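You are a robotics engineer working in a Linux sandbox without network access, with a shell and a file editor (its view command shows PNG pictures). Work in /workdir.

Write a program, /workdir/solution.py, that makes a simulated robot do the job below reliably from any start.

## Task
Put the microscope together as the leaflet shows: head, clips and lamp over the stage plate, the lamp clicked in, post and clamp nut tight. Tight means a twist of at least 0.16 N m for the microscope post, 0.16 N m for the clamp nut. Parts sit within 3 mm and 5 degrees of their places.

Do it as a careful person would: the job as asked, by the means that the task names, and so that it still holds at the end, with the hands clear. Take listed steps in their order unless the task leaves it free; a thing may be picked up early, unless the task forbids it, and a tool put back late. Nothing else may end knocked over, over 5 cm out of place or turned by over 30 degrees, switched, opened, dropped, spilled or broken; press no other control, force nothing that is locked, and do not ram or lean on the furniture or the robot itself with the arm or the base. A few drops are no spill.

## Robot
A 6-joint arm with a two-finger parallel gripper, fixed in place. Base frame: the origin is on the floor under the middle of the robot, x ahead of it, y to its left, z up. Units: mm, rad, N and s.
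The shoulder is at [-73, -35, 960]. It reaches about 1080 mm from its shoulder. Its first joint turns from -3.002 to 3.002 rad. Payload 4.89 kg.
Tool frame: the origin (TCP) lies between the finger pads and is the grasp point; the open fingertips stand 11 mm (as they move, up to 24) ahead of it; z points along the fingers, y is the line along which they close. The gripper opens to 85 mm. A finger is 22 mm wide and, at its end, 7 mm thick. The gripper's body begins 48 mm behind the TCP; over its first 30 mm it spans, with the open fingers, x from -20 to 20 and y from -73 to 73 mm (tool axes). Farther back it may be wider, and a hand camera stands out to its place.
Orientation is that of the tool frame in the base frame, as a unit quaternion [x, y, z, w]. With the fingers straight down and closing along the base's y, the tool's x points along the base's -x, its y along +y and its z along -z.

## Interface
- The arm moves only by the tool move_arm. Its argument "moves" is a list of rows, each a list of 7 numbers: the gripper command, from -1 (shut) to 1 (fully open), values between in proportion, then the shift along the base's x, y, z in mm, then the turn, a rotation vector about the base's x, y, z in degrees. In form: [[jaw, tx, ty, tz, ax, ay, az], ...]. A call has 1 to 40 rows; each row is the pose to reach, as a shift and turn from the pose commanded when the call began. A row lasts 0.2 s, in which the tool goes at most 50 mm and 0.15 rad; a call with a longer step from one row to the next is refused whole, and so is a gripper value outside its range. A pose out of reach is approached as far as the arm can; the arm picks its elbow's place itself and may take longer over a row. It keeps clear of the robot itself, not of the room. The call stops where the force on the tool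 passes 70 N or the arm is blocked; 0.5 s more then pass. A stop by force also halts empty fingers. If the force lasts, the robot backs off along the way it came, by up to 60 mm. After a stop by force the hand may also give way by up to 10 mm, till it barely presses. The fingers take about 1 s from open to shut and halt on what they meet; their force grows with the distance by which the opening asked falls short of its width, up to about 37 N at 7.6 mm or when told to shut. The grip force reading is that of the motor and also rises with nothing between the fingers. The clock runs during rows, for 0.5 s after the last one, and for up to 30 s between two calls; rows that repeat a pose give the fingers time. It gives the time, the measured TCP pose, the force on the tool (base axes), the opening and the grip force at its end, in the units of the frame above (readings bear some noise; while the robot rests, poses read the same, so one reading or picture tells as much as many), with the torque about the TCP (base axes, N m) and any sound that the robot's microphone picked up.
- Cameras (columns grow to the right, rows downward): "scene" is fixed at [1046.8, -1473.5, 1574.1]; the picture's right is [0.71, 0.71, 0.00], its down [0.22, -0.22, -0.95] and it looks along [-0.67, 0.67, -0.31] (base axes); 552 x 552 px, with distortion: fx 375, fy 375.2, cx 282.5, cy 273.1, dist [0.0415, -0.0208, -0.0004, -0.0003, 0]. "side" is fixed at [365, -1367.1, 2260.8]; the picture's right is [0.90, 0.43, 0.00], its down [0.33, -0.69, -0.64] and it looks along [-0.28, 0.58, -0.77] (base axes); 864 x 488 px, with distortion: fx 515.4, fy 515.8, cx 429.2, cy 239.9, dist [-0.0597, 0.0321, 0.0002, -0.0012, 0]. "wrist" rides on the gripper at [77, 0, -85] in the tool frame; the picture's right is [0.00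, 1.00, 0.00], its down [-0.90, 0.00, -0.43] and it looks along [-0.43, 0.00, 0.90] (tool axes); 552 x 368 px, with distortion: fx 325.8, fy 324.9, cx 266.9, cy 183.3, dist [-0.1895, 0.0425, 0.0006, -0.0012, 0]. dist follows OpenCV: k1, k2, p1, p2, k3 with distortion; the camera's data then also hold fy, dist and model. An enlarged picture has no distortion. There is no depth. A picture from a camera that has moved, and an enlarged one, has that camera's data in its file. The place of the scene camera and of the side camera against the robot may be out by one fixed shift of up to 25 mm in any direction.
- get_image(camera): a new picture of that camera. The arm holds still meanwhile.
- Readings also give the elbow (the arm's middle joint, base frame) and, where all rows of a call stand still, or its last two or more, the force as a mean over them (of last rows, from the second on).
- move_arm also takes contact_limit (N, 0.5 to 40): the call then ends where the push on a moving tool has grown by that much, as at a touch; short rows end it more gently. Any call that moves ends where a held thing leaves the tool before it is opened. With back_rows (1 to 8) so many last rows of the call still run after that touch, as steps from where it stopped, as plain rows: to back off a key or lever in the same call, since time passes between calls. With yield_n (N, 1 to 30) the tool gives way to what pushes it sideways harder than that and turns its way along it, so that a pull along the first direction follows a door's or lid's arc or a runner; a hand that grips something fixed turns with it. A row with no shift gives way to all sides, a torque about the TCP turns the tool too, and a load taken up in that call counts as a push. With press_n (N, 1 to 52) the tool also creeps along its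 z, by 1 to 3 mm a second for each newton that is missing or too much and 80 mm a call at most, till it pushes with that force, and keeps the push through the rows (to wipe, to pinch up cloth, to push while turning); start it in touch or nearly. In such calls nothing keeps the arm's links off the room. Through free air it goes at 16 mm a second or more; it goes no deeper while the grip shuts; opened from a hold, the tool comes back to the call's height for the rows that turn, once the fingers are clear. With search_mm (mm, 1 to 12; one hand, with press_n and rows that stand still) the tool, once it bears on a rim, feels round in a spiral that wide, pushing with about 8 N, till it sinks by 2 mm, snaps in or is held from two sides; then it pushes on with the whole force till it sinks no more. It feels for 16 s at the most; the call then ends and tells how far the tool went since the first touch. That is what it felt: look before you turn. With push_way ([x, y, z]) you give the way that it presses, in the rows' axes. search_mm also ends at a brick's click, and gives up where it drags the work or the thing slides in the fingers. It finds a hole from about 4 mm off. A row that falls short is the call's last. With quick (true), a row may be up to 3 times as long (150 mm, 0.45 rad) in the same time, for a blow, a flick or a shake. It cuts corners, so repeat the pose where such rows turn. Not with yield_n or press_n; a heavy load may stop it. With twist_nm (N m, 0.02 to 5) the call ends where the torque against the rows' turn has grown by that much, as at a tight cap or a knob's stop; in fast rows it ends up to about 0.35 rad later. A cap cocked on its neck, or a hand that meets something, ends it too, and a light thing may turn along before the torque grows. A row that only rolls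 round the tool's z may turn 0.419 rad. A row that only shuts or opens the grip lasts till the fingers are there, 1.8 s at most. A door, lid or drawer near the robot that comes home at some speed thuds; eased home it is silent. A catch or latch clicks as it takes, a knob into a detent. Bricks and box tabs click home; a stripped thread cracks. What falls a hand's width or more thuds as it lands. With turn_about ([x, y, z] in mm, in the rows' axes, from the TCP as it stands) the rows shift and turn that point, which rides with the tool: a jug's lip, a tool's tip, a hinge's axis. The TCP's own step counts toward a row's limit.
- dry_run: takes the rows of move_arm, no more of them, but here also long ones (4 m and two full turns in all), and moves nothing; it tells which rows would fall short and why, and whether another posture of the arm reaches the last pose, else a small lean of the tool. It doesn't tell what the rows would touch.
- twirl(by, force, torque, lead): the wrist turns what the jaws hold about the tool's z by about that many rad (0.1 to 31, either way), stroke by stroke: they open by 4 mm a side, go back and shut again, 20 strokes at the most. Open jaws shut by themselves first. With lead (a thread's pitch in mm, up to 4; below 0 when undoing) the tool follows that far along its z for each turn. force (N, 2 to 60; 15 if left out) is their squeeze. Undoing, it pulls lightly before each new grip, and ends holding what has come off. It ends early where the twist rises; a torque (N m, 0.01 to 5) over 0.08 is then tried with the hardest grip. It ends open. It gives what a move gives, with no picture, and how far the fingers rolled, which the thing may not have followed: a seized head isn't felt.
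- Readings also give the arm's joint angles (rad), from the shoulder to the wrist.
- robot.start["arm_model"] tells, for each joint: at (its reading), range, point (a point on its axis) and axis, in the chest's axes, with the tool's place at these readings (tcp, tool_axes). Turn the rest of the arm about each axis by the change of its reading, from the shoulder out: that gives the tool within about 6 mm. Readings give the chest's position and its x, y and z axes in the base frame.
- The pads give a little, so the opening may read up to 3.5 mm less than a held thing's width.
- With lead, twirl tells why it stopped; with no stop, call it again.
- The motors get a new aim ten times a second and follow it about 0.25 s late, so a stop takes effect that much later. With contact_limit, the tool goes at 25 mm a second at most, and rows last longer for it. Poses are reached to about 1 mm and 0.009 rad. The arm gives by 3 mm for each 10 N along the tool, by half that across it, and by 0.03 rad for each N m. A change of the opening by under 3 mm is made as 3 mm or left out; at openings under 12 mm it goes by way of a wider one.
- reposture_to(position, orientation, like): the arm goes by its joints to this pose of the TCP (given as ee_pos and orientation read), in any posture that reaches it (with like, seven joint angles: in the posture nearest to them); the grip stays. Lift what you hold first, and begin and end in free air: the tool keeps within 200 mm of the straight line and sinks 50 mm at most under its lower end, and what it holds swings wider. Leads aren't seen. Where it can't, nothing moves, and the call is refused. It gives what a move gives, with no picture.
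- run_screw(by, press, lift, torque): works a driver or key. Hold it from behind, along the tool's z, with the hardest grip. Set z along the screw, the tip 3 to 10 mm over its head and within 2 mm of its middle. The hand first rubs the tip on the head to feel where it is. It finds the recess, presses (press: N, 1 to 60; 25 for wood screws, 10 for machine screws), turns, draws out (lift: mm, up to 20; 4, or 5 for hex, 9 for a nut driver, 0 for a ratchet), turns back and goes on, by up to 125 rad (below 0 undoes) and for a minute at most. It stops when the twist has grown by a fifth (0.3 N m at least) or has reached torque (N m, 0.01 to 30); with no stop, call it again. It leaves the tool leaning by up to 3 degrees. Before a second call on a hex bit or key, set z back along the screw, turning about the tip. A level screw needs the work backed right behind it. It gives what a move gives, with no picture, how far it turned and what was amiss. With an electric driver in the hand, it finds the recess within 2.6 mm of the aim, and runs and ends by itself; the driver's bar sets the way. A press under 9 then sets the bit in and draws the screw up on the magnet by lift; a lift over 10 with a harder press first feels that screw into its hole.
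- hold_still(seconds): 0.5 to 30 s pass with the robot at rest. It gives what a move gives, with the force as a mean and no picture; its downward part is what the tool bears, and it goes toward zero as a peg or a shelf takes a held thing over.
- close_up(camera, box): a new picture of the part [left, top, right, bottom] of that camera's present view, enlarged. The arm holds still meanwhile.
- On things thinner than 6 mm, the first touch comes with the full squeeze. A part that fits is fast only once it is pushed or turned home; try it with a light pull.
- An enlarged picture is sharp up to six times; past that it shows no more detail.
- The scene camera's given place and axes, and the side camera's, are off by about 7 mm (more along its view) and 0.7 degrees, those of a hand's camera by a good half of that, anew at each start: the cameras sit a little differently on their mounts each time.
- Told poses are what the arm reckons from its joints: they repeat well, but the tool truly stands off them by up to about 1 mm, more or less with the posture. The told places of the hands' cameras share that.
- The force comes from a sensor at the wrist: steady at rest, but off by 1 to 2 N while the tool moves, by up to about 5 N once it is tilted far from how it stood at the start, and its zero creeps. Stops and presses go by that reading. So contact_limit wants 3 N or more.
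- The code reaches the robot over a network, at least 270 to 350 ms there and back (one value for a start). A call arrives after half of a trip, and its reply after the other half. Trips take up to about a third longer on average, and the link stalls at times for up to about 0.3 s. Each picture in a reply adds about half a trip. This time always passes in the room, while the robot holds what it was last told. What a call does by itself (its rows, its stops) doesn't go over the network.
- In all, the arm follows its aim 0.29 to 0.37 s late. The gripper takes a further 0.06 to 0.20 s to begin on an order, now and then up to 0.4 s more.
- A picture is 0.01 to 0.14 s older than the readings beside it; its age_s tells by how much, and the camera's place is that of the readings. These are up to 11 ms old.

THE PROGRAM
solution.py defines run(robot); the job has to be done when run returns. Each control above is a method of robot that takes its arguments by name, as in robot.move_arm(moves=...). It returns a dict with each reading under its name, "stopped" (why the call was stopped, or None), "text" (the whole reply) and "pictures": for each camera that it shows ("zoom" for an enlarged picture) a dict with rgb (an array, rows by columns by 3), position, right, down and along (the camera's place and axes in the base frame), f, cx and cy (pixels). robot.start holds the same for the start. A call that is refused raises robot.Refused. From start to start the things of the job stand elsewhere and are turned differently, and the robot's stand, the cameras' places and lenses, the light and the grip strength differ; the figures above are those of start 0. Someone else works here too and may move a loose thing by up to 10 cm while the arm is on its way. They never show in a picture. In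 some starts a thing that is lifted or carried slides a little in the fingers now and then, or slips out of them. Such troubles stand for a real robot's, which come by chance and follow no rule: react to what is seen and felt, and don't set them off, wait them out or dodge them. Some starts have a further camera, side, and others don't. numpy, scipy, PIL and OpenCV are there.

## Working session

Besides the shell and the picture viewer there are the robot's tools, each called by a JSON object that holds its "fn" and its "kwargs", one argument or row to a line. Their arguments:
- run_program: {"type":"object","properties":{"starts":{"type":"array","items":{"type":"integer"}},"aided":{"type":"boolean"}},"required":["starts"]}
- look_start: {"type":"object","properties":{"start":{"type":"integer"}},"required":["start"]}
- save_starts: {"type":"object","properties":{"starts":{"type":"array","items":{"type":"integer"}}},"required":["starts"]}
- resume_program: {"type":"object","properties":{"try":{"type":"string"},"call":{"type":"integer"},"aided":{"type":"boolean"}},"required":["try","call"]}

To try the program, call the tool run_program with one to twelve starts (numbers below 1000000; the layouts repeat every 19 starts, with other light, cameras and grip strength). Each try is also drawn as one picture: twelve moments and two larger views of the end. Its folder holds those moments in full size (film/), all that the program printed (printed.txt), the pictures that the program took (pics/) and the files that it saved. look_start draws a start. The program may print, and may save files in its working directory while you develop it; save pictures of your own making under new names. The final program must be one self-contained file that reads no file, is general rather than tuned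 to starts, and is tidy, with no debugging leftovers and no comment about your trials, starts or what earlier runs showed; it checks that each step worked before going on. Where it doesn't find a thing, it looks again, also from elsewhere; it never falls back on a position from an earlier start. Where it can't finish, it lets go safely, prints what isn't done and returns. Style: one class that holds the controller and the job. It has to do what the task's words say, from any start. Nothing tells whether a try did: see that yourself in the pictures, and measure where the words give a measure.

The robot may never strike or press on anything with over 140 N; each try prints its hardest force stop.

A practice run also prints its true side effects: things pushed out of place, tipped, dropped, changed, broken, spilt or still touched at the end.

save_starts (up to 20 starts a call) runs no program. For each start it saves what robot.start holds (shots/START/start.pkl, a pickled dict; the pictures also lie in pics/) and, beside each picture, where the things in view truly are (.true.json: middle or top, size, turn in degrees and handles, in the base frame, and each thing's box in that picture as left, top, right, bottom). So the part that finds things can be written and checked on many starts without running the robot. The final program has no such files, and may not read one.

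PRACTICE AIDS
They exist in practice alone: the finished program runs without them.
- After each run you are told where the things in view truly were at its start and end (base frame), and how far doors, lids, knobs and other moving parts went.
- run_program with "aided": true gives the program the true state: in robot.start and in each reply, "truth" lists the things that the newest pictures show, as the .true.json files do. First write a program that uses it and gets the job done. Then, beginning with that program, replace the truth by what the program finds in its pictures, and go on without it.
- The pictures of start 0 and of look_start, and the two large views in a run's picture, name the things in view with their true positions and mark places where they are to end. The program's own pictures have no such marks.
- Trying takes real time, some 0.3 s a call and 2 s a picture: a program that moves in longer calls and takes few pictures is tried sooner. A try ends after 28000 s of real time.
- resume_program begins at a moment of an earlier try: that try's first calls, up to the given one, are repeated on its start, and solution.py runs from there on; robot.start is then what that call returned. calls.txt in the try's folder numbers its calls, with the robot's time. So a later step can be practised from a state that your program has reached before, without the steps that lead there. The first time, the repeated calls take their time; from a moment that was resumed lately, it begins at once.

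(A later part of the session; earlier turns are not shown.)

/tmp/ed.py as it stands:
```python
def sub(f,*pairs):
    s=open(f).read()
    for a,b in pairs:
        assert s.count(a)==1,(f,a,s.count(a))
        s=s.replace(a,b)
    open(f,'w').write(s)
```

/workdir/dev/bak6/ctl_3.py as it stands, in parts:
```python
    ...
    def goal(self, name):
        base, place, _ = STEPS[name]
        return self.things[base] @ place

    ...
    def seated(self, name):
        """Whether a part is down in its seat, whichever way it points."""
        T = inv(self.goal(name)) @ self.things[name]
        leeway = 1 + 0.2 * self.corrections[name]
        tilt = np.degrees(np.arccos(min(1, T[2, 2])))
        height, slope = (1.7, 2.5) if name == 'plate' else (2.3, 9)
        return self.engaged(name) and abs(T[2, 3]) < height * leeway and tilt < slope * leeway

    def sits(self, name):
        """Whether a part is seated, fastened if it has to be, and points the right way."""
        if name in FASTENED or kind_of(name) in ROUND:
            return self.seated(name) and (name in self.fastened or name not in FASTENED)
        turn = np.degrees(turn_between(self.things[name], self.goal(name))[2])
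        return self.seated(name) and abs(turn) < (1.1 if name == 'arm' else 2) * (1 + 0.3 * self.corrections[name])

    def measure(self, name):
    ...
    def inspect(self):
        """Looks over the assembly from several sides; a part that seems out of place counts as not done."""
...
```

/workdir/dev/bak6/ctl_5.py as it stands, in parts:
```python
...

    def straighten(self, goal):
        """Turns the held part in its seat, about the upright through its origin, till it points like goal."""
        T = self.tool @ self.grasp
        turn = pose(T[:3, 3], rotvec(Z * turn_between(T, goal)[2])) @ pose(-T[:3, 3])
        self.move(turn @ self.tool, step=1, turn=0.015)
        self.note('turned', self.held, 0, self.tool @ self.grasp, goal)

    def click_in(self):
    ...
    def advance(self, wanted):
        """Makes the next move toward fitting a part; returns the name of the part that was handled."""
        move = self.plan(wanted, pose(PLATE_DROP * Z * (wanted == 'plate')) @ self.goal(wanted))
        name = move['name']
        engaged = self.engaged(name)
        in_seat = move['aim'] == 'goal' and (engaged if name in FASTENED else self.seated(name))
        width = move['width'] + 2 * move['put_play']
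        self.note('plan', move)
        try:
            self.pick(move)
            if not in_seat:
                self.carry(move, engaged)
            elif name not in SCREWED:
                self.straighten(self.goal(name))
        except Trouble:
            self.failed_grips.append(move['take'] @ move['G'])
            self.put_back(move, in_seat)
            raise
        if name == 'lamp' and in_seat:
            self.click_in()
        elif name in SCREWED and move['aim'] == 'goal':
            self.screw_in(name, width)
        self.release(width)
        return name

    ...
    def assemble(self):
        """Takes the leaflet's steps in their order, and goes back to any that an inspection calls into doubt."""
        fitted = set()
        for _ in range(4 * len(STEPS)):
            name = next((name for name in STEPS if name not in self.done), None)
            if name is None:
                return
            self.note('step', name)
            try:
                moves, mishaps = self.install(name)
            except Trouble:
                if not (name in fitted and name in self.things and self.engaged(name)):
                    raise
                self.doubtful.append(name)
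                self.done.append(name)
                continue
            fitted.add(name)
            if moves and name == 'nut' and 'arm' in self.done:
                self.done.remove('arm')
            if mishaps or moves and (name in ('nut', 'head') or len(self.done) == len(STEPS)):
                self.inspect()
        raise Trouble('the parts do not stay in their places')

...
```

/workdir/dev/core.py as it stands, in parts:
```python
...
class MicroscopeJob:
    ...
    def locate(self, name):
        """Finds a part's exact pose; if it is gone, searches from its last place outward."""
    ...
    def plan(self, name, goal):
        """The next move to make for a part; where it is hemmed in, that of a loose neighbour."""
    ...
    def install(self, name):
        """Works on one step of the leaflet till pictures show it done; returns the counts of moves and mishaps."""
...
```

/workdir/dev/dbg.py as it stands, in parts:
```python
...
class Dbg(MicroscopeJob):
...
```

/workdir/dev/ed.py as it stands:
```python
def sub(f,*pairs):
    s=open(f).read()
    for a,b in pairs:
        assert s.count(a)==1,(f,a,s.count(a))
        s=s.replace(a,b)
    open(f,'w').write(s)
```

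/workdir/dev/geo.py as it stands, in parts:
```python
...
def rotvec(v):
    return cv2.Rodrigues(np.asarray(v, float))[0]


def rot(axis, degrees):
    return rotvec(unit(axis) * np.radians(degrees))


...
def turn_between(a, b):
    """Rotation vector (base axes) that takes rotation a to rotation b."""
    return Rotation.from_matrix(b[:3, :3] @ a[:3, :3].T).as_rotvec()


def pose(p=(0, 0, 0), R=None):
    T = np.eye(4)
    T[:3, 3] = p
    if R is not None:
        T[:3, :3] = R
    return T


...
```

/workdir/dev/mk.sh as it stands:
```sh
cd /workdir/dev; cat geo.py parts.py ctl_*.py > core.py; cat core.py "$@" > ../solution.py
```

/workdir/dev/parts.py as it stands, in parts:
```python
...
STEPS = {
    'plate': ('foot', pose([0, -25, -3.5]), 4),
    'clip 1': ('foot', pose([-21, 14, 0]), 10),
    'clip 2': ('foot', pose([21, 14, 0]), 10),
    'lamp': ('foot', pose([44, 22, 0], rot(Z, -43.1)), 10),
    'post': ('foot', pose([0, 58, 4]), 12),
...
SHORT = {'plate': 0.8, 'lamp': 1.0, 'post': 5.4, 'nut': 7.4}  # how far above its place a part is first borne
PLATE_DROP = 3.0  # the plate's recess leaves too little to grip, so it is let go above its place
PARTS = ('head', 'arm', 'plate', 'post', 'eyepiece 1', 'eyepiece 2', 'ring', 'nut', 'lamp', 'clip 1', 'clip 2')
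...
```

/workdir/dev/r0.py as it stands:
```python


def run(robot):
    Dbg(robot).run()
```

{"fn": "resume_program", "kwargs": {
  "try": "031_start64",
  "call": 329,
  "aided": true
}}

```text
start 64: the program ran to its end; ended at 1091 s after 54 calls; force stops 0; side effects: none; picture: runs/032_start64/film.png
truly, at the start (base frame, mm): round stage plate middle [265.0, 753.0, 754.0], turned -45.0 degrees; stage clip middle [182.0, 703.0, 758.0], turned -45.0 degrees; stage clip middle [215.0, 670.0, 758.0], turned -45.0 degrees; stop ring middle [157.0, 789.0, 750.0], turned -134.0 degrees; focus arm middle [120.0, 841.0, 764.0], turned -45.0 degrees; microscope head middle [518.0, 354.0, 797.0], turned 82.0 degrees; eyepiece middle [402.0, 469.0, 766.0], turned -52.0 degrees; eyepiece middle [453.0, 449.0, 766.0], turned -32.0 degrees; spot lamp middle [502.0, 501.0, 753.0], turned -9.0 degrees; microscope post middle [216.0, 817.0, 811.0], turned -45.0 degrees; clamp nut middle [126.0, 727.0, 753.0], turned -45.0 degrees; blue parts tray middle [498.0, 435.0, 748.0], turned -52.0 degrees
truly, at the end (base frame, mm): round stage plate middle [340.0, 608.0, 762.0], turned -89.0 degrees; stage clip middle [368.0, 607.0, 763.0], turned -45.0 degrees; stage clip middle [339.0, 637.0, 763.0], turned -45.0 degrees; stop ring middle [398.0, 666.0, 842.0], turned 132.0 degrees; focus arm middle [351.0, 664.0, 868.0], turned -87.0 degrees; microscope head middle [518.0, 354.0, 797.0], turned 82.0 degrees; eyepiece middle [402.0, 469.0, 766.0], turned -52.0 degrees; eyepiece middle [453.0, 449.0, 766.0], turned -32.0 degrees; spot lamp middle [393.0, 610.0, 788.0], turned -44.0 degrees; microscope post middle [398.0, 667.0, 833.0], turned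 -77.0 degrees; clamp nut middle [398.0, 667.0, 897.0], turned 141.0 degrees; microscope foot middle [357.0, 626.0, 759.0], turned -45.0 degrees; microscope leaflet middle [536.0, 865.0, 873.0], turned -27.0 degrees; blue parts tray middle [173.0, 781.0, 748.0], turned -45.0 degrees; blue parts tray middle [498.0, 435.0, 748.0], turned -52.0 degrees
start [(' arm', -53.0), ('post', -75.0), (' nut', 172.0), ('foot', -45.0)]
gripped [(' arm', -53.0), ('post', -75.0), (' nut', 172.0), ('foot', -45.0)]
a 2 1.3 -0.297 [ 0.3 -0.9 -0.1] [(' arm', -51.0), ('post', -73.0), (' nut', 173.0), ('foot', -45.0)]
a 4 4.3 -0.227 [ 0.3  0.  -0.1] [(' arm', -48.0), ('post', -71.0), (' nut', 176.0), ('foot', -45.0)]
a 6 6.2 -0.268 [ 2.1  3.6 -0.1] [(' arm', -47.0), ('post', -69.0), (' nut', 178.0), ('foot', -45.0)]
a 8 7.8 -0.263 [2.  5.2 0.3] [(' arm', -45.0), ('post', -68.0), (' nut', 179.0), ('foot', -45.0)]
a 6 7.0 0.255 [0.8 5.  1.1] [(' arm', -46.0), ('post', -69.0), (' nut', 178.0), ('foot', -45.0)]
a 4 4.2 0.278 [1.2 4.9 1.2] [(' arm', -49.0), ('post', -71.0), (' nut', 176.0), ('foot', -45.0)]
a 2 1.9 0.294 [0.6 4.5 0.7] [(' arm', -51.0), ('post', -73.0), (' nut', 174.0), ('foot', -45.0)]
a 0 -0.2 0.303 [3.  6.3 0.4] [(' arm', -53.0), ('post', -75.0), (' nut', 172.0), ('foot', -45.0)]
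a -2 -1.9 0.294 [2.7 6.6 0.3] [(' arm', -55.0), ('post', -77.0), (' nut', 170.0), ('foot', -45.0)]
a -4 -3.8 0.410 [3.  6.2 0.5] [(' arm', -56.0), ('post', -77.0), (' nut', 169.0), ('foot', -45.0)]
a -6 -5.9 0.405 [2.6 6.9 0.2] [(' arm', -58.0), ('post', -77.0), (' nut', 167.0), ('foot', -45.0)]
a -9 -8.9 0.431 [3.2 6.4 0.2] [(' arm', -61.0), ('post', -77.0), (' nut', 165.0), ('foot', -45.0)]
a -12 -12.1 0.459 [1.8 3.2 1.7] [(' arm', -64.0), ('post', -77.0), (' nut', 162.0), ('foot', -45.0)]
a -15 -15.0 0.506 [3.1 0.3 0.5] [(' arm', -67.0), ('post', -77.0), (' nut', 159.0), ('foot', -45.0)]
a -18 -17.9 0.546 [2.9 0.1 2. ] [(' arm', -70.0), ('post', -77.0), (' nut', 157.0), ('foot', -45.0)]
a -21 -21.0 0.574 [ 1.1 -1.9  0.8] [(' arm', -73.0), ('post', -77.0), (' nut', 154.0), ('foot', -45.0)]
a -25 -25.1 0.610 [ 2.3 -2.7 -0.1] [(' arm', -77.0), ('post', -77.0), (' nut', 150.0), ('foot', -45.0)]
a -30 -29.9 0.692 [ 0.2 -8.   2.7] [(' arm', -82.0), ('post', -77.0), (' nut', 145.0), ('foot', -45.0)]
a -35 -35.0 0.709 [ 0.2 -7.   1.2] [(' arm', -87.0), ('post', -77.0), (' nut', 141.0), ('foot', -45.0)]
end [(' arm', -87.0), ('post', -77.0), (' nut', 141.0), ('foot', -45.0)]
```

```bash
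cd /workdir/dev; cat > r8.py <<'EOF'

class Watch(Dbg):
    def note(s, what, name, *a):
        super().note(what, name, *a)
        if what in ('twirl', 'twist', 'touch', 'felt', 'turned'):
            r = s.robot.r.get_image(camera='scene')
            _print(what, a[0], [(x['name'][-4:], x['yaw']) for x in r['truth'] if any(k in x['name'] for k in ('foot', 'post', 'focus', 'nut'))], s.reply['text'].split('\n')[-1][:150] if what == 'twirl' else '')
def run(robot):
    j = Watch(robot, STATE)
    j.install('nut')
EOF
cat > r8a.py <<'EOF'
STATE = '/workdir/runs/031_start60/s304.pkl'
EOF
sh mk.sh dbg.py r8.py r8a.py
```

```text
(no output)
```

{"fn": "resume_program", "kwargs": {
  "try": "031_start60",
  "call": 304,
  "aided": true
}}

```text
start 60: the program ran to its end; ended at 1062 s after 45 calls; force stops 0; side effects: none; picture: runs/033_start60/film.png
truly, at the start (base frame, mm): round stage plate middle [269.0, 690.0, 754.0], turned -48.0 degrees; stop ring middle [171.0, 710.0, 750.0], turned -48.0 degrees; focus arm middle [129.0, 787.0, 764.0], turned -48.0 degrees; microscope head middle [569.0, 359.0, 797.0], turned -52.0 degrees; eyepiece middle [413.0, 414.0, 766.0], turned -52.0 degrees; eyepiece middle [453.0, 363.0, 766.0], turned -52.0 degrees; spot lamp middle [486.0, 437.0, 752.0], turned -114.0 degrees; microscope post middle [223.0, 757.0, 811.0], turned -48.0 degrees; clamp nut middle [128.0, 673.0, 753.0], turned -48.0 degrees; blue parts tray middle [509.0, 381.0, 748.0], turned -52.0 degrees; microscope foot middle [357.0, 555.0, 759.0], turned -45.0 degrees
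truly, at the end (base frame, mm): round stage plate middle [339.0, 538.0, 762.0], turned -78.0 degrees; stage clip middle [368.0, 537.0, 763.0], turned -44.0 degrees; stop ring middle [397.0, 597.0, 842.0], turned -134.0 degrees; focus arm middle [364.0, 563.0, 868.0], turned -44.0 degrees; microscope head middle [569.0, 359.0, 797.0], turned -52.0 degrees; eyepiece middle [413.0, 414.0, 766.0], turned -52.0 degrees; eyepiece middle [453.0, 363.0, 766.0], turned -52.0 degrees; spot lamp middle [393.0, 540.0, 788.0], turned -46.0 degrees; microscope post middle [397.0, 597.0, 833.0], turned -64.0 degrees; clamp nut middle [397.0, 597.0, 897.0], turned -180.0 degrees; microscope foot middle [356.0, 556.0, 759.0], turned -44.0 degrees; microscope leaflet middle [594.0, 736.0, 873.0], turned -54.0 degrees; blue parts tray middle [509.0, 381.0, 748.0], turned -52.0 degrees; blue parts tray middle [179.0, 724.0, 748.0], turned -48.0 degrees
touch 7.122933020079213 [(' arm', -44.0), ('post', -64.0), (' nut', -58.0), ('foot', -44.0)] 
twirl 3.725940158308049 [(' arm', -44.0), ('post', -64.0), (' nut', -38.0), ('foot', -44.0)] strokes: 7
twirl 1.2292490369010238 [(' arm', -43.0), ('post', -64.0), (' nut', 144.0), ('foot', -44.0)] strokes: 6
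twirl 0.4198174698389039 [(' arm', -44.0), ('post', -64.0), (' nut', -161.0), ('foot', -44.0)] stopped: the twist at the wrist rose to the torque asked for
twist 0.09000000000000001 [(' arm', -44.0), ('post', -64.0), (' nut', -164.0), ('foot', -44.0)] 
twist 0.1 [(' arm', -44.0), ('post', -64.0), (' nut', -166.0), ('foot', -44.0)] 
twist 0.12000000000000001 [(' arm', -44.0), ('post', -64.0), (' nut', -169.0), ('foot', -44.0)] 
twist 0.18 [(' arm', -44.0), ('post', -65.0), (' nut', -172.0), ('foot', -44.0)] 
twist 0.21 [(' arm', -44.0), ('post', -65.0), (' nut', -175.0), ('foot', -44.0)] 
twist 0.22 [(' arm', -44.0), ('post', -65.0), (' nut', -177.0), ('foot', -44.0)] 
twist 0.27 [(' arm', -44.0), ('post', -65.0), (' nut', -180.0), ('foot', -44.0)]
```

```bash
cd /workdir/dev; for d in /workdir/runs/031*; do echo $d; grep "inspect plate\|measure plate.*GOAL" $d/log.txt | cut -c1-90; done; sed -n '/^== \[297\]/,/^== \[392\]/p' /workdir/runs/031_start59/log.txt | grep -v "inspect [cplrne]" | cut -c1-140
```

```text
/workdir/runs/031_start59
[54] measure plate 0.80 GOAL [0.1 0.6 1.3] [ 1.4  0.5 87.8]
[289] inspect plate 0.81 GOAL [ 0.5  0.6 -1.1] [ 2.4  2.9 87.9]
[293] measure plate 0.68 GOAL [0.2 0.3 1.1] [ 1.   1.  87.8]
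[356] inspect plate 0.70 GOAL [ 0.1 -0.3 -0.4] [ 3.6  1.1 87.6]
[360] measure plate 0.72 GOAL [0.3 0.3 0.3] [ 0.5 -0.  87.8]
[388] inspect plate 0.65 GOAL [ 0.2 -1.   0.5] [ 2.3  1.9 87.8]
[392] measure plate 0.81 GOAL [ 0.1  0.5 -0.2] [ 0.7  0.4 87.8]
[454] inspect plate 0.71 GOAL [ 0.2 -0.8  0.1] [ 2.4  0.9 87.8]
/workdir/runs/031_start60
[59] measure plate 0.82 GOAL [-0.  -0.4  1.6] [ 2.4 -1.3 89.9]
[276] inspect plate 0.77 GOAL [-0.2 -0.3 -0.6] [ 0.6 -4.8 89.4]
[280] measure plate 0.68 GOAL [0.1 0.1 0.8] [ 0.7  1.  89.9]
[341] inspect plate 0.67 GOAL [ 0.7  0.3 -0.9] [ 2.8  2.5 89.9]
[345] measure plate 0.55 GOAL [ 0.  -0.3  1.7] [ 8.3 -1.5 89.4]
[353] measure plate 0.79 GOAL [-0.1  0.3 -0.3] [ 0.8 -0.1 89.6]
[361] inspect plate 0.74 GOAL [ 0.5  0.  -1. ] [ 4.1  2.2 89.6]
[365] measure plate 0.86 GOAL [ 0.7 -0.5  0.3] [ 0.3  0.1 89.6]
[419] inspect plate 0.70 GOAL [-0.  -0.4 -0.4] [ 4.3  2.  89.5]
[423] measure plate 0.69 GOAL [0.1 0.1 0. ] [ 0.5 -0.1 89.6]
[489] inspect plate 0.74 GOAL [-0.3 -0.5  0. ] [ 4.3  2.8 89.6]
[493] measure plate 0.75 GOAL [-0.2 -0.1  0.5] [ 0.6  0.6 89.6]
/workdir/runs/031_start62
[54] measure plate 0.82 GOAL [ 0.6 -0.2  0.9] [ -0.1   1.4 100.9]
[294] inspect plate 0.76 GOAL [ 1.   0.2 -0.5] [  3.6   1.4 100.6]
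[298] measure plate 0.72 GOAL [ 0.6 -0.3  0.1] [  0.8   2.  100.8]
[352] inspect plate 0.74 GOAL [ 0.  -0.1  0.1] [  6.2   2.  100.2]
[356] measure plate 0.79 GOAL [ 0.7 -0.3  0.2] [  0.2  -0.1 100.8]
[422] inspect plate 0.76 GOAL [ 0.4 -0.5  0.2] [  2.2   1.5 100.8]
/workdir/runs/031_start63
[65] measure plate 0.86 GOAL [-0.5  0.1  0.7] [  0.8   1.2 117.1]
[283] inspect plate 0.72 GOAL [-0.1  0.4 -0.1] [  0.7  -0.1 117.1]
[337] inspect plate 0.76 GOAL [-0.2 -0.8 -0.1] [  6.1  -0.4 116.7]
[341] measure plate 0.79 GOAL [ 0.6 -0.7  1.3] [  0.2  -0.2 117.1]
[403] inspect plate 0.72 GOAL [ 0.3 -1.3  1.4] [  2.6   1.  117.2]
/workdir/runs/031_start64
[54] measure plate 0.85 GOAL [0.1 0.2 0.2] [  1.    0.8 106.8]
[285] inspect plate 0.64 GOAL [ 0.6  0.2 -0.7] [  1.2  -0.  106.7]
[325] inspect plate 0.79 GOAL [ 0.3 -0.  -1.1] [  4.9   1.2 106.6]
[329] measure plate 0.78 GOAL [ 1.  -0.6  0.4] [  0.4  -0.  106.8]
[383] inspect plate 0.70 GOAL [ 0.5 -0.9 -0.2] [  2.4  -0.  106.8]
[445] inspect plate 0.66 GOAL [ 0.  -0.8  0.1] [  5.   -1.7 106.7]
[449] measure plate 0.72 GOAL [-0.1 -0.2  0.6] [  0.7   0.5 106.8]
/workdir/runs/031_start65
[90] measure plate 0.86 GOAL [-0.2 -0.9  0.8] [  0.7   1.3 103.9]
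[98] inspect plate 0.89 GOAL [-0.4 -0.9 -0.2] [  0.1  -0.3 103.9]
[342] inspect plate 0.77 GOAL [ 0.9  0.4 -0.6] [  1.1   0.7 103.8]
[396] inspect plate 0.76 GOAL [ 1.  -0.5  0.1] [  2.1   0.3 103.8]
[458] inspect plate 0.76 GOAL [ 0.4 -0.6  0.5] [  4.7   0.5 103.6]
[462] measure plate 0.74 GOAL [ 0.3 -0.1  0.6] [  0.8   0.3 103.9]
== [297] t=924 head
[303] measure head 0.74 [0.1 0.7 0.1] [ 0.3 -0.  -0.2] at [569.4 418.2 796.1] tilt 0
[307] measure arm 0.71 GOAL [ 0.5  0.4 -0.4] [ 0.1  0.2 -1. ]
[307] plan head goal cost 1.4 lean (0 0) w 50 held 15.0 play 6 6
[310] before head 0.73 [-0.4  0.2  0.5] [-0.1  0.1  0. ] at [569.7 418.  796.6] tilt 0
[311] down head 0.00 [-0.2  0.5 -0.3] [-0.1 -0.  -0.1] F=[0.1 0.3 0.9]
[313] shut head 0.68 [-0.8 -0.7  0.7] [0.4 0.1 0. ] w=49.9
[316] grasp head 0.57 [0.4 0.3 3.4] [-0.4 -0.4 -0.1] w=49.9
[317] base arm 0.70 [-0.4 -0.3 -0. ] [-0.   0.   0.1] at [365.2 561.7 867.6] tilt 0
[318] touch head 35.72 [-0.5  0.2 35.7] [0.3 0.  0.3] F=[ 0.  -0.3 -3.7]
   [319] w=49.9 F=[-3.6 -5.6  4.3] the tool went since the first touch: [-0.8, 1.0, 0.2]
[319] felt head 1.53 [-1.  -0.2  1.5] [-0.2 -0.4  3.8] F=[-3.6 -5.6  4.3]
[326] foot foot 0.96 [0.  0.1 0. ] [-0.  0.  0.] at [357.8 553.9 758.8] tilt 0
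[330] measure head 0.71 GOAL [-1.8  0.7 -0.2] [ 0.3 -0.2  3.9]
[334] measure arm 0.68 GOAL [-0.1  0.1 -0.8] [-0.4  1.  -2.1]
[334] plan head goal cost 1.6 lean (0 1) w 50 held 15.0 play 6 6
[337] before head 0.81 [-0.2 -0.   0.3] [-0.1  0.   0.1] at [337.8 538.4 888.4] tilt 0
[338] down head 0.00 [-0.2 -0.2 -0.1] [-0.2 -0.2  0.1] F=[ 0.6 -0.2  0.9]
[340] shut head 0.73 [-0.2 -0.6  0.8] [0.1 0.3 0.4] w=49.9
[341] turned head 0.00 [ 0.8  0.7 -0.3] [ 0.7 -1.2  0.2] F=[-0.7 -1.1  1. ]
[348] measure head 0.69 GOAL [ 0.6  0.5 -0.4] [ 0.7 -1.   0.4]
[356] foot foot 0.94 [-0.   0.1  0. ] [-0. -0.  0.] at [357.8 553.9 758.8] tilt 0
[356] inspect arm 0.66 GOAL [ 0.4  0.4 -0.6] [ 0.3  0.5 -2. ]
[356] inspect head 0.71 GOAL [ 1.1  1.  -0. ] [ 1.  -1.   0.2]
== [356] t=1084 plate
[360] measure plate 0.72 GOAL [0.3 0.3 0.3] [ 0.5 -0.  87.8]
== [360] t=1094 arm
[364] measure arm 0.70 GOAL [ 0.3  0.2 -0.7] [ 0.2  0.6 -2.1]
arm: there is no way to grip it
[368] foot foot 0.96 [-0.2  0.2  0. ] [-0.   0.  -0.1] at [357.7 554.1 758.8] tilt 0
[372] measure arm 0.69 GOAL [ 0.1  0.4 -0.4] [-0.1  0.9 -2.3]
arm: there is no way to grip it
[376] foot foot 0.96 [-0.3 -0.1  0. ] [-0.   0.   0.1] at [357.4 553.9 758.8] tilt 0
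[380] measure arm 0.70 GOAL [-0.1  0.4 -0.1] [ 0.1  0.7 -2. ]
[388] foot foot 0.95 [ 0.1 -0.1  0. ] [-0. -0.  0.] at [357.7 553.7 758.8] tilt 0
[388] inspect head 0.70 GOAL [ 0.8  0.3 -0.1] [ 0.4 -0.6  0.1]
[388] inspect arm 0.68 GOAL [ 0.5  0.2 -0.5] [ 0.3  0.2 -1.9]
== [388] t=1170 plate
[392] measure plate 0.81 GOAL [ 0.1  0.5 -0.2] [ 0.7  0.4 87.8]
== [392] t=1184 eyepiece 1
```

```bash
cd /workdir/dev; sed -n '/^== \[30\]/,/^== \[98\]/p' /workdir/runs/031_start65/log.txt | cut -c1-150;  sed -n '/^== \[230\]/,/^== \[285\]/p' /workdir/runs/031_start64/log.txt | cut -c1-150
```

```text
== [30] t=65 plate
[36] measure plate 0.83 [ 0.6  0.4 -0.3] [-0.1  0.1  0.1] at [231.3 720.2 754.5] tilt 0
[36] plan plate goal cost 3.8 lean (0 0) w 58 held 4.0 play 6 6
[39] before plate 0.79 [-0.3 -0.2  0.1] [ -0.3   0.  148.7] at [230.9 720.3 754.6] tilt 0
[40] down plate 0.00 [0.3 0.3 0.2] [-0.2  0.3  0.3] F=[ 0.4 -0.3  0.3]
[42] shut plate 0.62 [-0.5 -0.1  1. ] [-0.1 -1.8  0. ] w=57.1
[45] grasp plate 0.72 [ 0.4 -0.  -1.1] [0.  2.2 0. ] w=57.1
[46] base foot 0.97 [0.2 0.1 0. ] [ 0.  0. -0.] at [322.1 590.6 758.7] tilt 0
[47] touch plate 3.76 [-0.8  0.   3.8] [0.1 0.1 0.4] F=[0.4 0.1 0.9]
   [48] w=57.1 F=[ 2.5 -0.7  6.5] the tool went since the first touch: [1.9, 2.4, 0.3]
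[48] felt plate 3.86 [ 2.3 -0.7  3.9] [-0.9  0.4 -1.3] F=[ 2.5 -0.7  6.5]
[50] grasp plate 0.72 [ 0. -0.  0.] [-0.  -0.2  0. ] w=57.1
[51] base foot 0.96 [-0.1 -0.7  0. ] [-0.   0.  -0.1] at [321.2 590.4 758.7] tilt 0
[52] touch plate 3.66 [0.4 0.7 3.7] [-0.1 -0.1 -0.1] F=[0.2 0.4 1.1]
   [53] w=57.1 F=[-0.2  0.7  0.9] the tool went since the first touch: [1.1, -0.9, 0.5] | stopped in row 8: it sank and bears again, or is held from t
[53] felt plate 4.26 [ 0.1 -0.6  4.3] [ 0.  -0.   1.3] F=[-0.2  0.7  0.9]
[55] grasp plate 0.70 [ 0. -0. -0.] [-0.  -0.2  0. ] w=57.1
[56] base foot 0.96 [-0.2 -0.6  0. ] [ 0.   0.  -0.2] at [321.3 590.5 758.7] tilt 0
[57] touch plate 3.66 [-0.  -0.   3.7] [-0.   0.   0.4] F=[0.1 0.5 1.2]
   [58] w=57.1 F=[-0.8 -4.   7.6] the tool went since the first touch: [3.6, 5.1, 0.6]
[58] felt plate 4.26 [ 6.2 -0.6  4.3] [ 0.1 -0.2 -1.5] F=[-0.8 -4.   7.6]
plate: it does not go into its place
[68] foot foot 0.98 [-0.4 -0.6  0. ] [-0.   0.  -0.2] at [321.2 590.6 758.7] tilt 0
[72] measure plate 0.84 [ 0.2  0.3 -1.4] [ 0.1 -0.2 -2.2] at [231.2 720.5 754.3] tilt 0
[72] plan plate goal cost 3.7 lean (0 0) w 58 held 4.0 play 6 6
[75] before plate 0.79 [ 0.4 -0.2 -0. ] [  0.    0.1 -28.3] at [231.4 720.9 754.3] tilt 0
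[76] down plate 0.00 [-0.4 -0.1  0.3] [-0.1 -0.3 -0. ] F=[0.3 0.1 0. ]
[78] shut plate 0.63 [-0.1 -0.3 -0. ] [-0.1 -1.  -0.1] w=57.6
[81] grasp plate 0.73 [-0.3  0.2 -0.3] [0.4 1.4 0. ] w=57.6
[82] base foot 0.94 [-0.1 -0.6  0. ] [ 0.   0.  -0.1] at [321.4 590.4 758.7] tilt 0
[83] touch plate 2.31 [0.3 0.5 2.3] [ 0.1 -0.1 -0.2] F=[ 0.4 -0.2  1.3]
[90] measure plate 0.86 GOAL [-0.2 -0.9  0.8] [  0.7   1.3 103.9]
[98] foot foot 0.99 [-0.4 -0.7 -0. ] [ 0.   0.  -0.1] at [321.1 590.6 758.7] tilt 0
[98] inspect plate 0.89 GOAL [-0.4 -0.9 -0.2] [  0.1  -0.3 103.9]
== [98] t=243 clip 1
== [230] t=625 arm
[236] measure arm 0.74 [ 0.1  0.2 -0.1] [-0.   0.1  0. ] at [120.  841.1 763. ] tilt 0
[236] plan arm goal cost 1.8 lean (0 0) w 67 held 11.5 play 6 6
[239] before arm 0.76 [0.3 0.2 0.6] [-0.1  0.   0. ] at [120.4 841.  763.7] tilt 0
[240] down arm 0.00 [ 0.7 -0.6  0.5] [-0.1 -0.3  0.2] F=[-0.8 -0.4 -0.4]
[242] shut arm 0.77 [ 0.3 -0.2 -0.2] [-0.2 -0.  -0.3] w=67.0
   [244] w=15.2 F=[-0.6 -0.3 -0.4] stopped in row 5: the held thing left the tool; the commanded pose is now the measured one
arm: it slipped out of the fingers
[249] foot foot 0.97 [-0.1  0.6 -0. ] [-0.   0.  -0.1] at [357.5 626.  758.2] tilt 0
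[255] search arm 0.49  at [128.2 849.4 763. ] tilt 0
[259] measure arm 0.73 [0.1 0.4 0.2] [-0.   0.2  0.1] at [128.7 849.6 763.2] tilt 0
[259] plan arm goal cost 2.2 lean (0 0) w 67 held 11.5 play 6 6
[262] before arm 0.74 [ 0.2 -0.1 -0.1] [-0.1  0.  -0.1] at [128.7 849.4 763.2] tilt 0
[263] down arm 0.00 [ 0.1 -0.3 -0.2] [ 0.   0.3 -0.2] F=[-0.4 -0.7  0.3]
[265] shut arm 0.76 [ 0.  -0.1  0.1] [ 0.3 -0.4  0.2] w=67.0
[268] grasp arm 0.74 [-0.3 -0.1  0.4] [-0.  -0.4 -0.3] w=67.0
[269] base foot 0.90 [-0.   0.3 -0. ] [ 0.  -0.   0.1] at [357.4 625.7 758.2] tilt 0
[270] touch arm -0.19 [-0.2  0.4 -0.2] [-0.1  0.1  0. ] F=[-0.4 -1.8  0. ]
[277] measure arm 0.73 GOAL [-0.1  0.7 -0.1] [1.3 0.3 0.1]
[285] foot foot 0.94 [-0.2 -0.  -0. ] [-0.  0. -0.] at [357.  625.6 758.2] tilt 0
[285] inspect plate 0.64 GOAL [ 0.6  0.2 -0.7] [  1.2  -0.  106.7]
[285] inspect clip 1 0.85 GOAL [0.5 0.3 0.3] [-1.4 -3.8  0.3]
[285] inspect clip 2 0.81 GOAL [-0.3 -0.2  1.2] [0.3 0.3 0.6]
[285] inspect lamp 0.82 GOAL [-0.1 -0.3  0.6] [ 0.3 -0.1 -0.2]
[285] inspect post 0.77 GOAL [ 0.   0.2 -0.6] [ 0.1 -0.2  0. ]
[285] inspect ring 0.95 GOAL [0.2 0.1 0.9] [ 0.7 -2.4 86.9]
[285] inspect arm 0.78 GOAL [-0.1  0.5  0. ] [1.5 0.3 0.2]
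== [285] t=751 nut
```

```bash
cd /workdir/dev; python - <<'EOF'
from ed import sub
sub('ctl_3.py', ("(1.7, 2.5) if name == 'plate' else (2.3, 9)", "(1.7, 2.5) if name == 'plate' and not self.done[1:] else (2.3, 9)"),
 ("""        turn = np.degrees(turn_between(self.things[name], self.goal(name))[2])
        return self.seated(name) and abs(turn) < (1.1 if name == 'arm' else 2) * (1 + 0.3 * self.corrections[name])
""", """        limit = 2 if name != 'arm' else 1.4 if 'head' in self.done else 0.9
        return self.seated(name) and abs(self.askew(name)) < limit * (1 + 0.3 * self.corrections[name])
"""),
 ("""    def sits(self, name):""", """    def askew(self, name):
        \"\"\"The turn in degrees about the upright that would make a part point the right way.\"\"\"
        return np.degrees(turn_between(self.things[name], self.goal(name))[2])

    def sits(self, name):"""))
sub('ctl_5.py', ("""    def straighten(self, goal):
        \"\"\"Turns the held part in its seat, about the upright through its origin, till it points like goal.\"\"\"
        T = self.tool @ self.grasp
        turn = pose(T[:3, 3], rotvec(Z * turn_between(T, goal)[2])) @ pose(-T[:3, 3])
        self.move(turn @ self.tool, step=1, turn=0.015)
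        self.note('turned', self.held, 0, self.tool @ self.grasp, goal)
""", """    def straighten(self, name):
        \"\"\"Turns the held part in its seat till it points the right way; the head takes the arm round with it.\"\"\"
        self.things[name] = self.tool @ self.grasp
        turn = about(self.things[name][:3, 3], self.askew(name))
        if name == 'head' and abs(self.askew('arm')) > 1:
            turn = about(self.things['arm'][:3, 3], self.askew('arm') + np.copysign(HEAD_PLAY, self.askew('arm'))) @ turn
        self.move(turn @ self.tool, step=1, turn=0.015)
        self.note('turned', self.held, 0, self.tool @ self.grasp, self.goal(name))
"""),
("self.straighten(self.goal(name))", "self.straighten(name)"),
("""        move = self.plan(wanted, pose(""", """        if wanted == 'arm' and 'head' in self.done:
            wanted = 'head'
        move = self.plan(wanted, pose("""),
("""            if moves and name == 'nut' and 'arm' in self.done:
                self.done.remove('arm')
            if mishaps or moves and (name in ('nut', 'head') or len(self.done) == len(STEPS)):
                self.inspect()
""", """            if moves and name in ('nut', 'head') and 'arm' in self.done:
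                self.done.remove('arm')
            if mishaps or moves and (name == 'nut' or 'head' in self.done and name != 'eyepiece 1'):
                self.inspect()
"""))
sub('parts.py', ("PLATE_DROP = 3.0", "HEAD_PLAY = 0.6  # degrees about the post that the head goes before the arm follows\nPLATE_DROP = 3.0"))
EOF
sed -n 1,75p geo.py
```

```text
import contextlib
import functools
import itertools

import cv2
import numpy as np
from scipy import ndimage
from scipy.spatial import KDTree
from scipy.spatial.transform import Rotation

X, Y, Z = np.eye(3)
OTHER, DARK, LIGHT, CHROME = range(4)


def unit(v):
    v = np.asarray(v, float)
    return v / np.linalg.norm(v, axis=-1, keepdims=True)


def rotvec(v):
    return cv2.Rodrigues(np.asarray(v, float))[0]


def rot(axis, degrees):
    return rotvec(unit(axis) * np.radians(degrees))


def swing(a, b):
    """The least rotation that takes direction a to direction b."""
    a, b = unit(a), unit(b)
    axis = np.cross(a, b)
    if np.linalg.norm(axis) < 1e-9:
        axis = np.cross(a, Y if abs(a[1]) < 0.9 else X)
    return rotvec(unit(axis) * np.arccos(np.clip(a @ b, -1, 1)))


def turn_between(a, b):
    """Rotation vector (base axes) that takes rotation a to rotation b."""
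    return Rotation.from_matrix(b[:3, :3] @ a[:3, :3].T).as_rotvec()


def pose(p=(0, 0, 0), R=None):
    T = np.eye(4)
    T[:3, 3] = p
    if R is not None:
        T[:3, :3] = R
    return T


def level(T):
    """T set upright by the least turn."""
    return pose(T[:3, 3], swing(T[:3, 2], Z) @ T[:3, :3])


def inv(T):
    return pose(-T[:3, :3].T @ T[:3, 3], T[:3, :3].T)


def apply(T, points):
    return np.asarray(points, float) @ T[:3, :3].T + T[:3, 3]


def lathe(profile, colour, at=None, rims=(), limbs=()):
    """A turned shape from (radius, height) pairs, running counter-clockwise round the material.

    rims and limbs index the corners and sides whose outlines are sharp enough to measure by."""
    return dict(profile=np.array(profile, float), colour=colour, at=pose() if at is None else at,
                rims=rims, limbs=limbs)


def box(low, high, colour, at=None, edges=''):
    """A box; edges holds 't' for those round its top, 'b' its bottom and 'v' the upright ones."""
    return dict(low=np.array(low, float), high=np.array(high, float), colour=colour,
                at=pose() if at is None else at, edges=edges)
```

```bash
cd /workdir/dev; python - <<'EOF'
from ed import sub
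sub('ctl_5.py', ("""            wanted = 'head'
""", """            wanted = 'head'
            self.locate(wanted)
"""))
sub('geo.py', ("""def level(T):""", """def about(point, degrees):
    \"\"\"The turn about the upright through point.\"\"\"
    return pose(point, rot(Z, degrees)) @ pose(-point)


def level(T):"""))
EOF
cat > r9.py <<'EOF'

def run(robot):
    j = Dbg(robot, '/workdir/runs/031_start59/s356.pkl')
    j.done += ['plate']
    j.run()
EOF
sh mk.sh dbg.py r9.py
```

```text
(no output)
```

{"fn": "resume_program", "kwargs": {
  "try": "031_start59",
  "call": 356
}}

```text
start 59: the program ran to its end; ended at 1321 s after 101 calls; force stops 0; side effects: none; picture: runs/034_start59/film.png
truly, at the start (base frame, mm): round stage plate middle [265.0, 682.0, 754.0], turned -45.0 degrees; stage clip middle [215.0, 600.0, 758.0], turned -45.0 degrees; stop ring middle [166.0, 696.0, 750.0], turned -45.0 degrees; focus arm middle [120.0, 771.0, 764.0], turned -45.0 degrees; microscope head middle [570.0, 419.0, 797.0], turned -170.0 degrees; eyepiece middle [418.0, 393.0, 766.0], turned -44.0 degrees; eyepiece middle [539.0, 313.0, 766.0], turned 71.0 degrees; spot lamp middle [501.0, 462.0, 783.0], turned -44.0 degrees; microscope post middle [216.0, 746.0, 811.0], turned -45.0 degrees; clamp nut middle [126.0, 656.0, 753.0], turned -45.0 degrees; blue parts tray middle [517.0, 374.0, 748.0], turned -44.0 degrees; microscope foot middle [357.0, 555.0, 759.0], turned -45.0 degrees; microscope leaflet middle [584.0, 747.0, 873.0], turned -48.0 degrees
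truly, at the end (base frame, mm): round stage plate middle [340.0, 536.0, 762.0], turned -72.0 degrees; stage clip middle [340.0, 565.0, 763.0], turned -46.0 degrees; stage clip middle [369.0, 535.0, 763.0], turned -46.0 degrees; stop ring middle [400.0, 594.0, 842.0], turned -65.0 degrees; focus arm middle [365.0, 562.0, 868.0], turned -47.0 degrees; microscope head middle [339.0, 537.0, 889.0], turned -46.0 degrees; eyepiece middle [310.0, 547.0, 937.0], turned -25.0 degrees; eyepiece middle [348.0, 507.0, 937.0], turned 91.0 degrees; spot lamp middle [394.0, 537.0, 788.0], turned -46.0 degrees; microscope post middle [399.0, 594.0, 833.0], turned -75.0 degrees; clamp nut middle [399.0, 594.0, 897.0], turned 179.0 degrees; microscope foot middle [358.0, 554.0, 759.0], turned -46.0 degrees; blue parts tray middle [173.0, 711.0, 748.0], turned -45.0 degrees; microscope leaflet middle [584.0, 747.0, 873.0], turned -48.0 degrees
The microscope is assembled.
```

```bash
cd /workdir/dev; grep "arm\|head\|==" /workdir/runs/034_start59/log.txt | cut -c1-120; sh mk.sh dbg.py r0.py
```

```text
== [356] t=1084 arm
[360] measure arm 0.70 GOAL [ 0.2  0.1 -0.7] [-0.1  0.5 -2. ]
[364] measure head 0.68 GOAL [0.1 0.3 0.1] [ 0.4 -0.5  0.1]
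[364] plan head goal cost 1.5 lean (0 0) w 50 held 15.0 play 6 6
[367] before head 0.81 [-0.2  0.1  0.2] [-0.   0.2  0.1] at [337.4 537.8 888.4] tilt 0
[368] down head 0.00 [-0.4 -0.4 -0.6] [ 0.2 -0.1 -0.1] F=[0.5 0.  0.8]
[370] shut head 0.73 [-0.5 -0.7  1. ] [0.  0.3 0.4] w=49.9
[371] turned head 0.00 [2.7 0.3 0.2] [ 0.4 -0.3  2.5] F=[-3.   2.2  3.6]
[378] measure head 0.72 GOAL [ 2.4  0.7 -0.1] [ 0.5 -0.4  2.6]
[382] measure arm 0.73 GOAL [ 0.2  0.1 -0.9] [-0.3  0.6 -1.1]
[390] inspect head 0.71 GOAL [1.8 0.7 0.4] [ 0.9 -0.7  1.7]
[390] inspect arm 0.71 GOAL [ 0.3  0.1 -0.5] [ 0.1  0.5 -0.9]
== [390] t=1160 eyepiece 1
[400] measure head 0.72 GOAL [ 1.3  0.6 -0.5] [ 0.7 -0.6  1.7]
[410] base head 0.71 [0.7 0.3 0. ] [ 0.  -0.  -0.1] at [340.  535.9 887.8] tilt 0
== [418] t=1229 eyepiece 2
[426] measure head 0.75 GOAL [ 0.3  0.6 -0.3] [ 0.4 -0.4  0.5]
[436] base head 0.65 [0.4 0.9 0. ] [0.  0.  0.3] at [339.8 537.3 888. ] tilt 0
[452] inspect head 0.71 GOAL [1.5 1.8 0.6] [ 1.5 -1.1  0.9]
[452] inspect arm 0.68 GOAL [ 0.5  0.3 -0.5] [ 0.3  0.2 -0.7]
== [452] t=1302 clip 1
```

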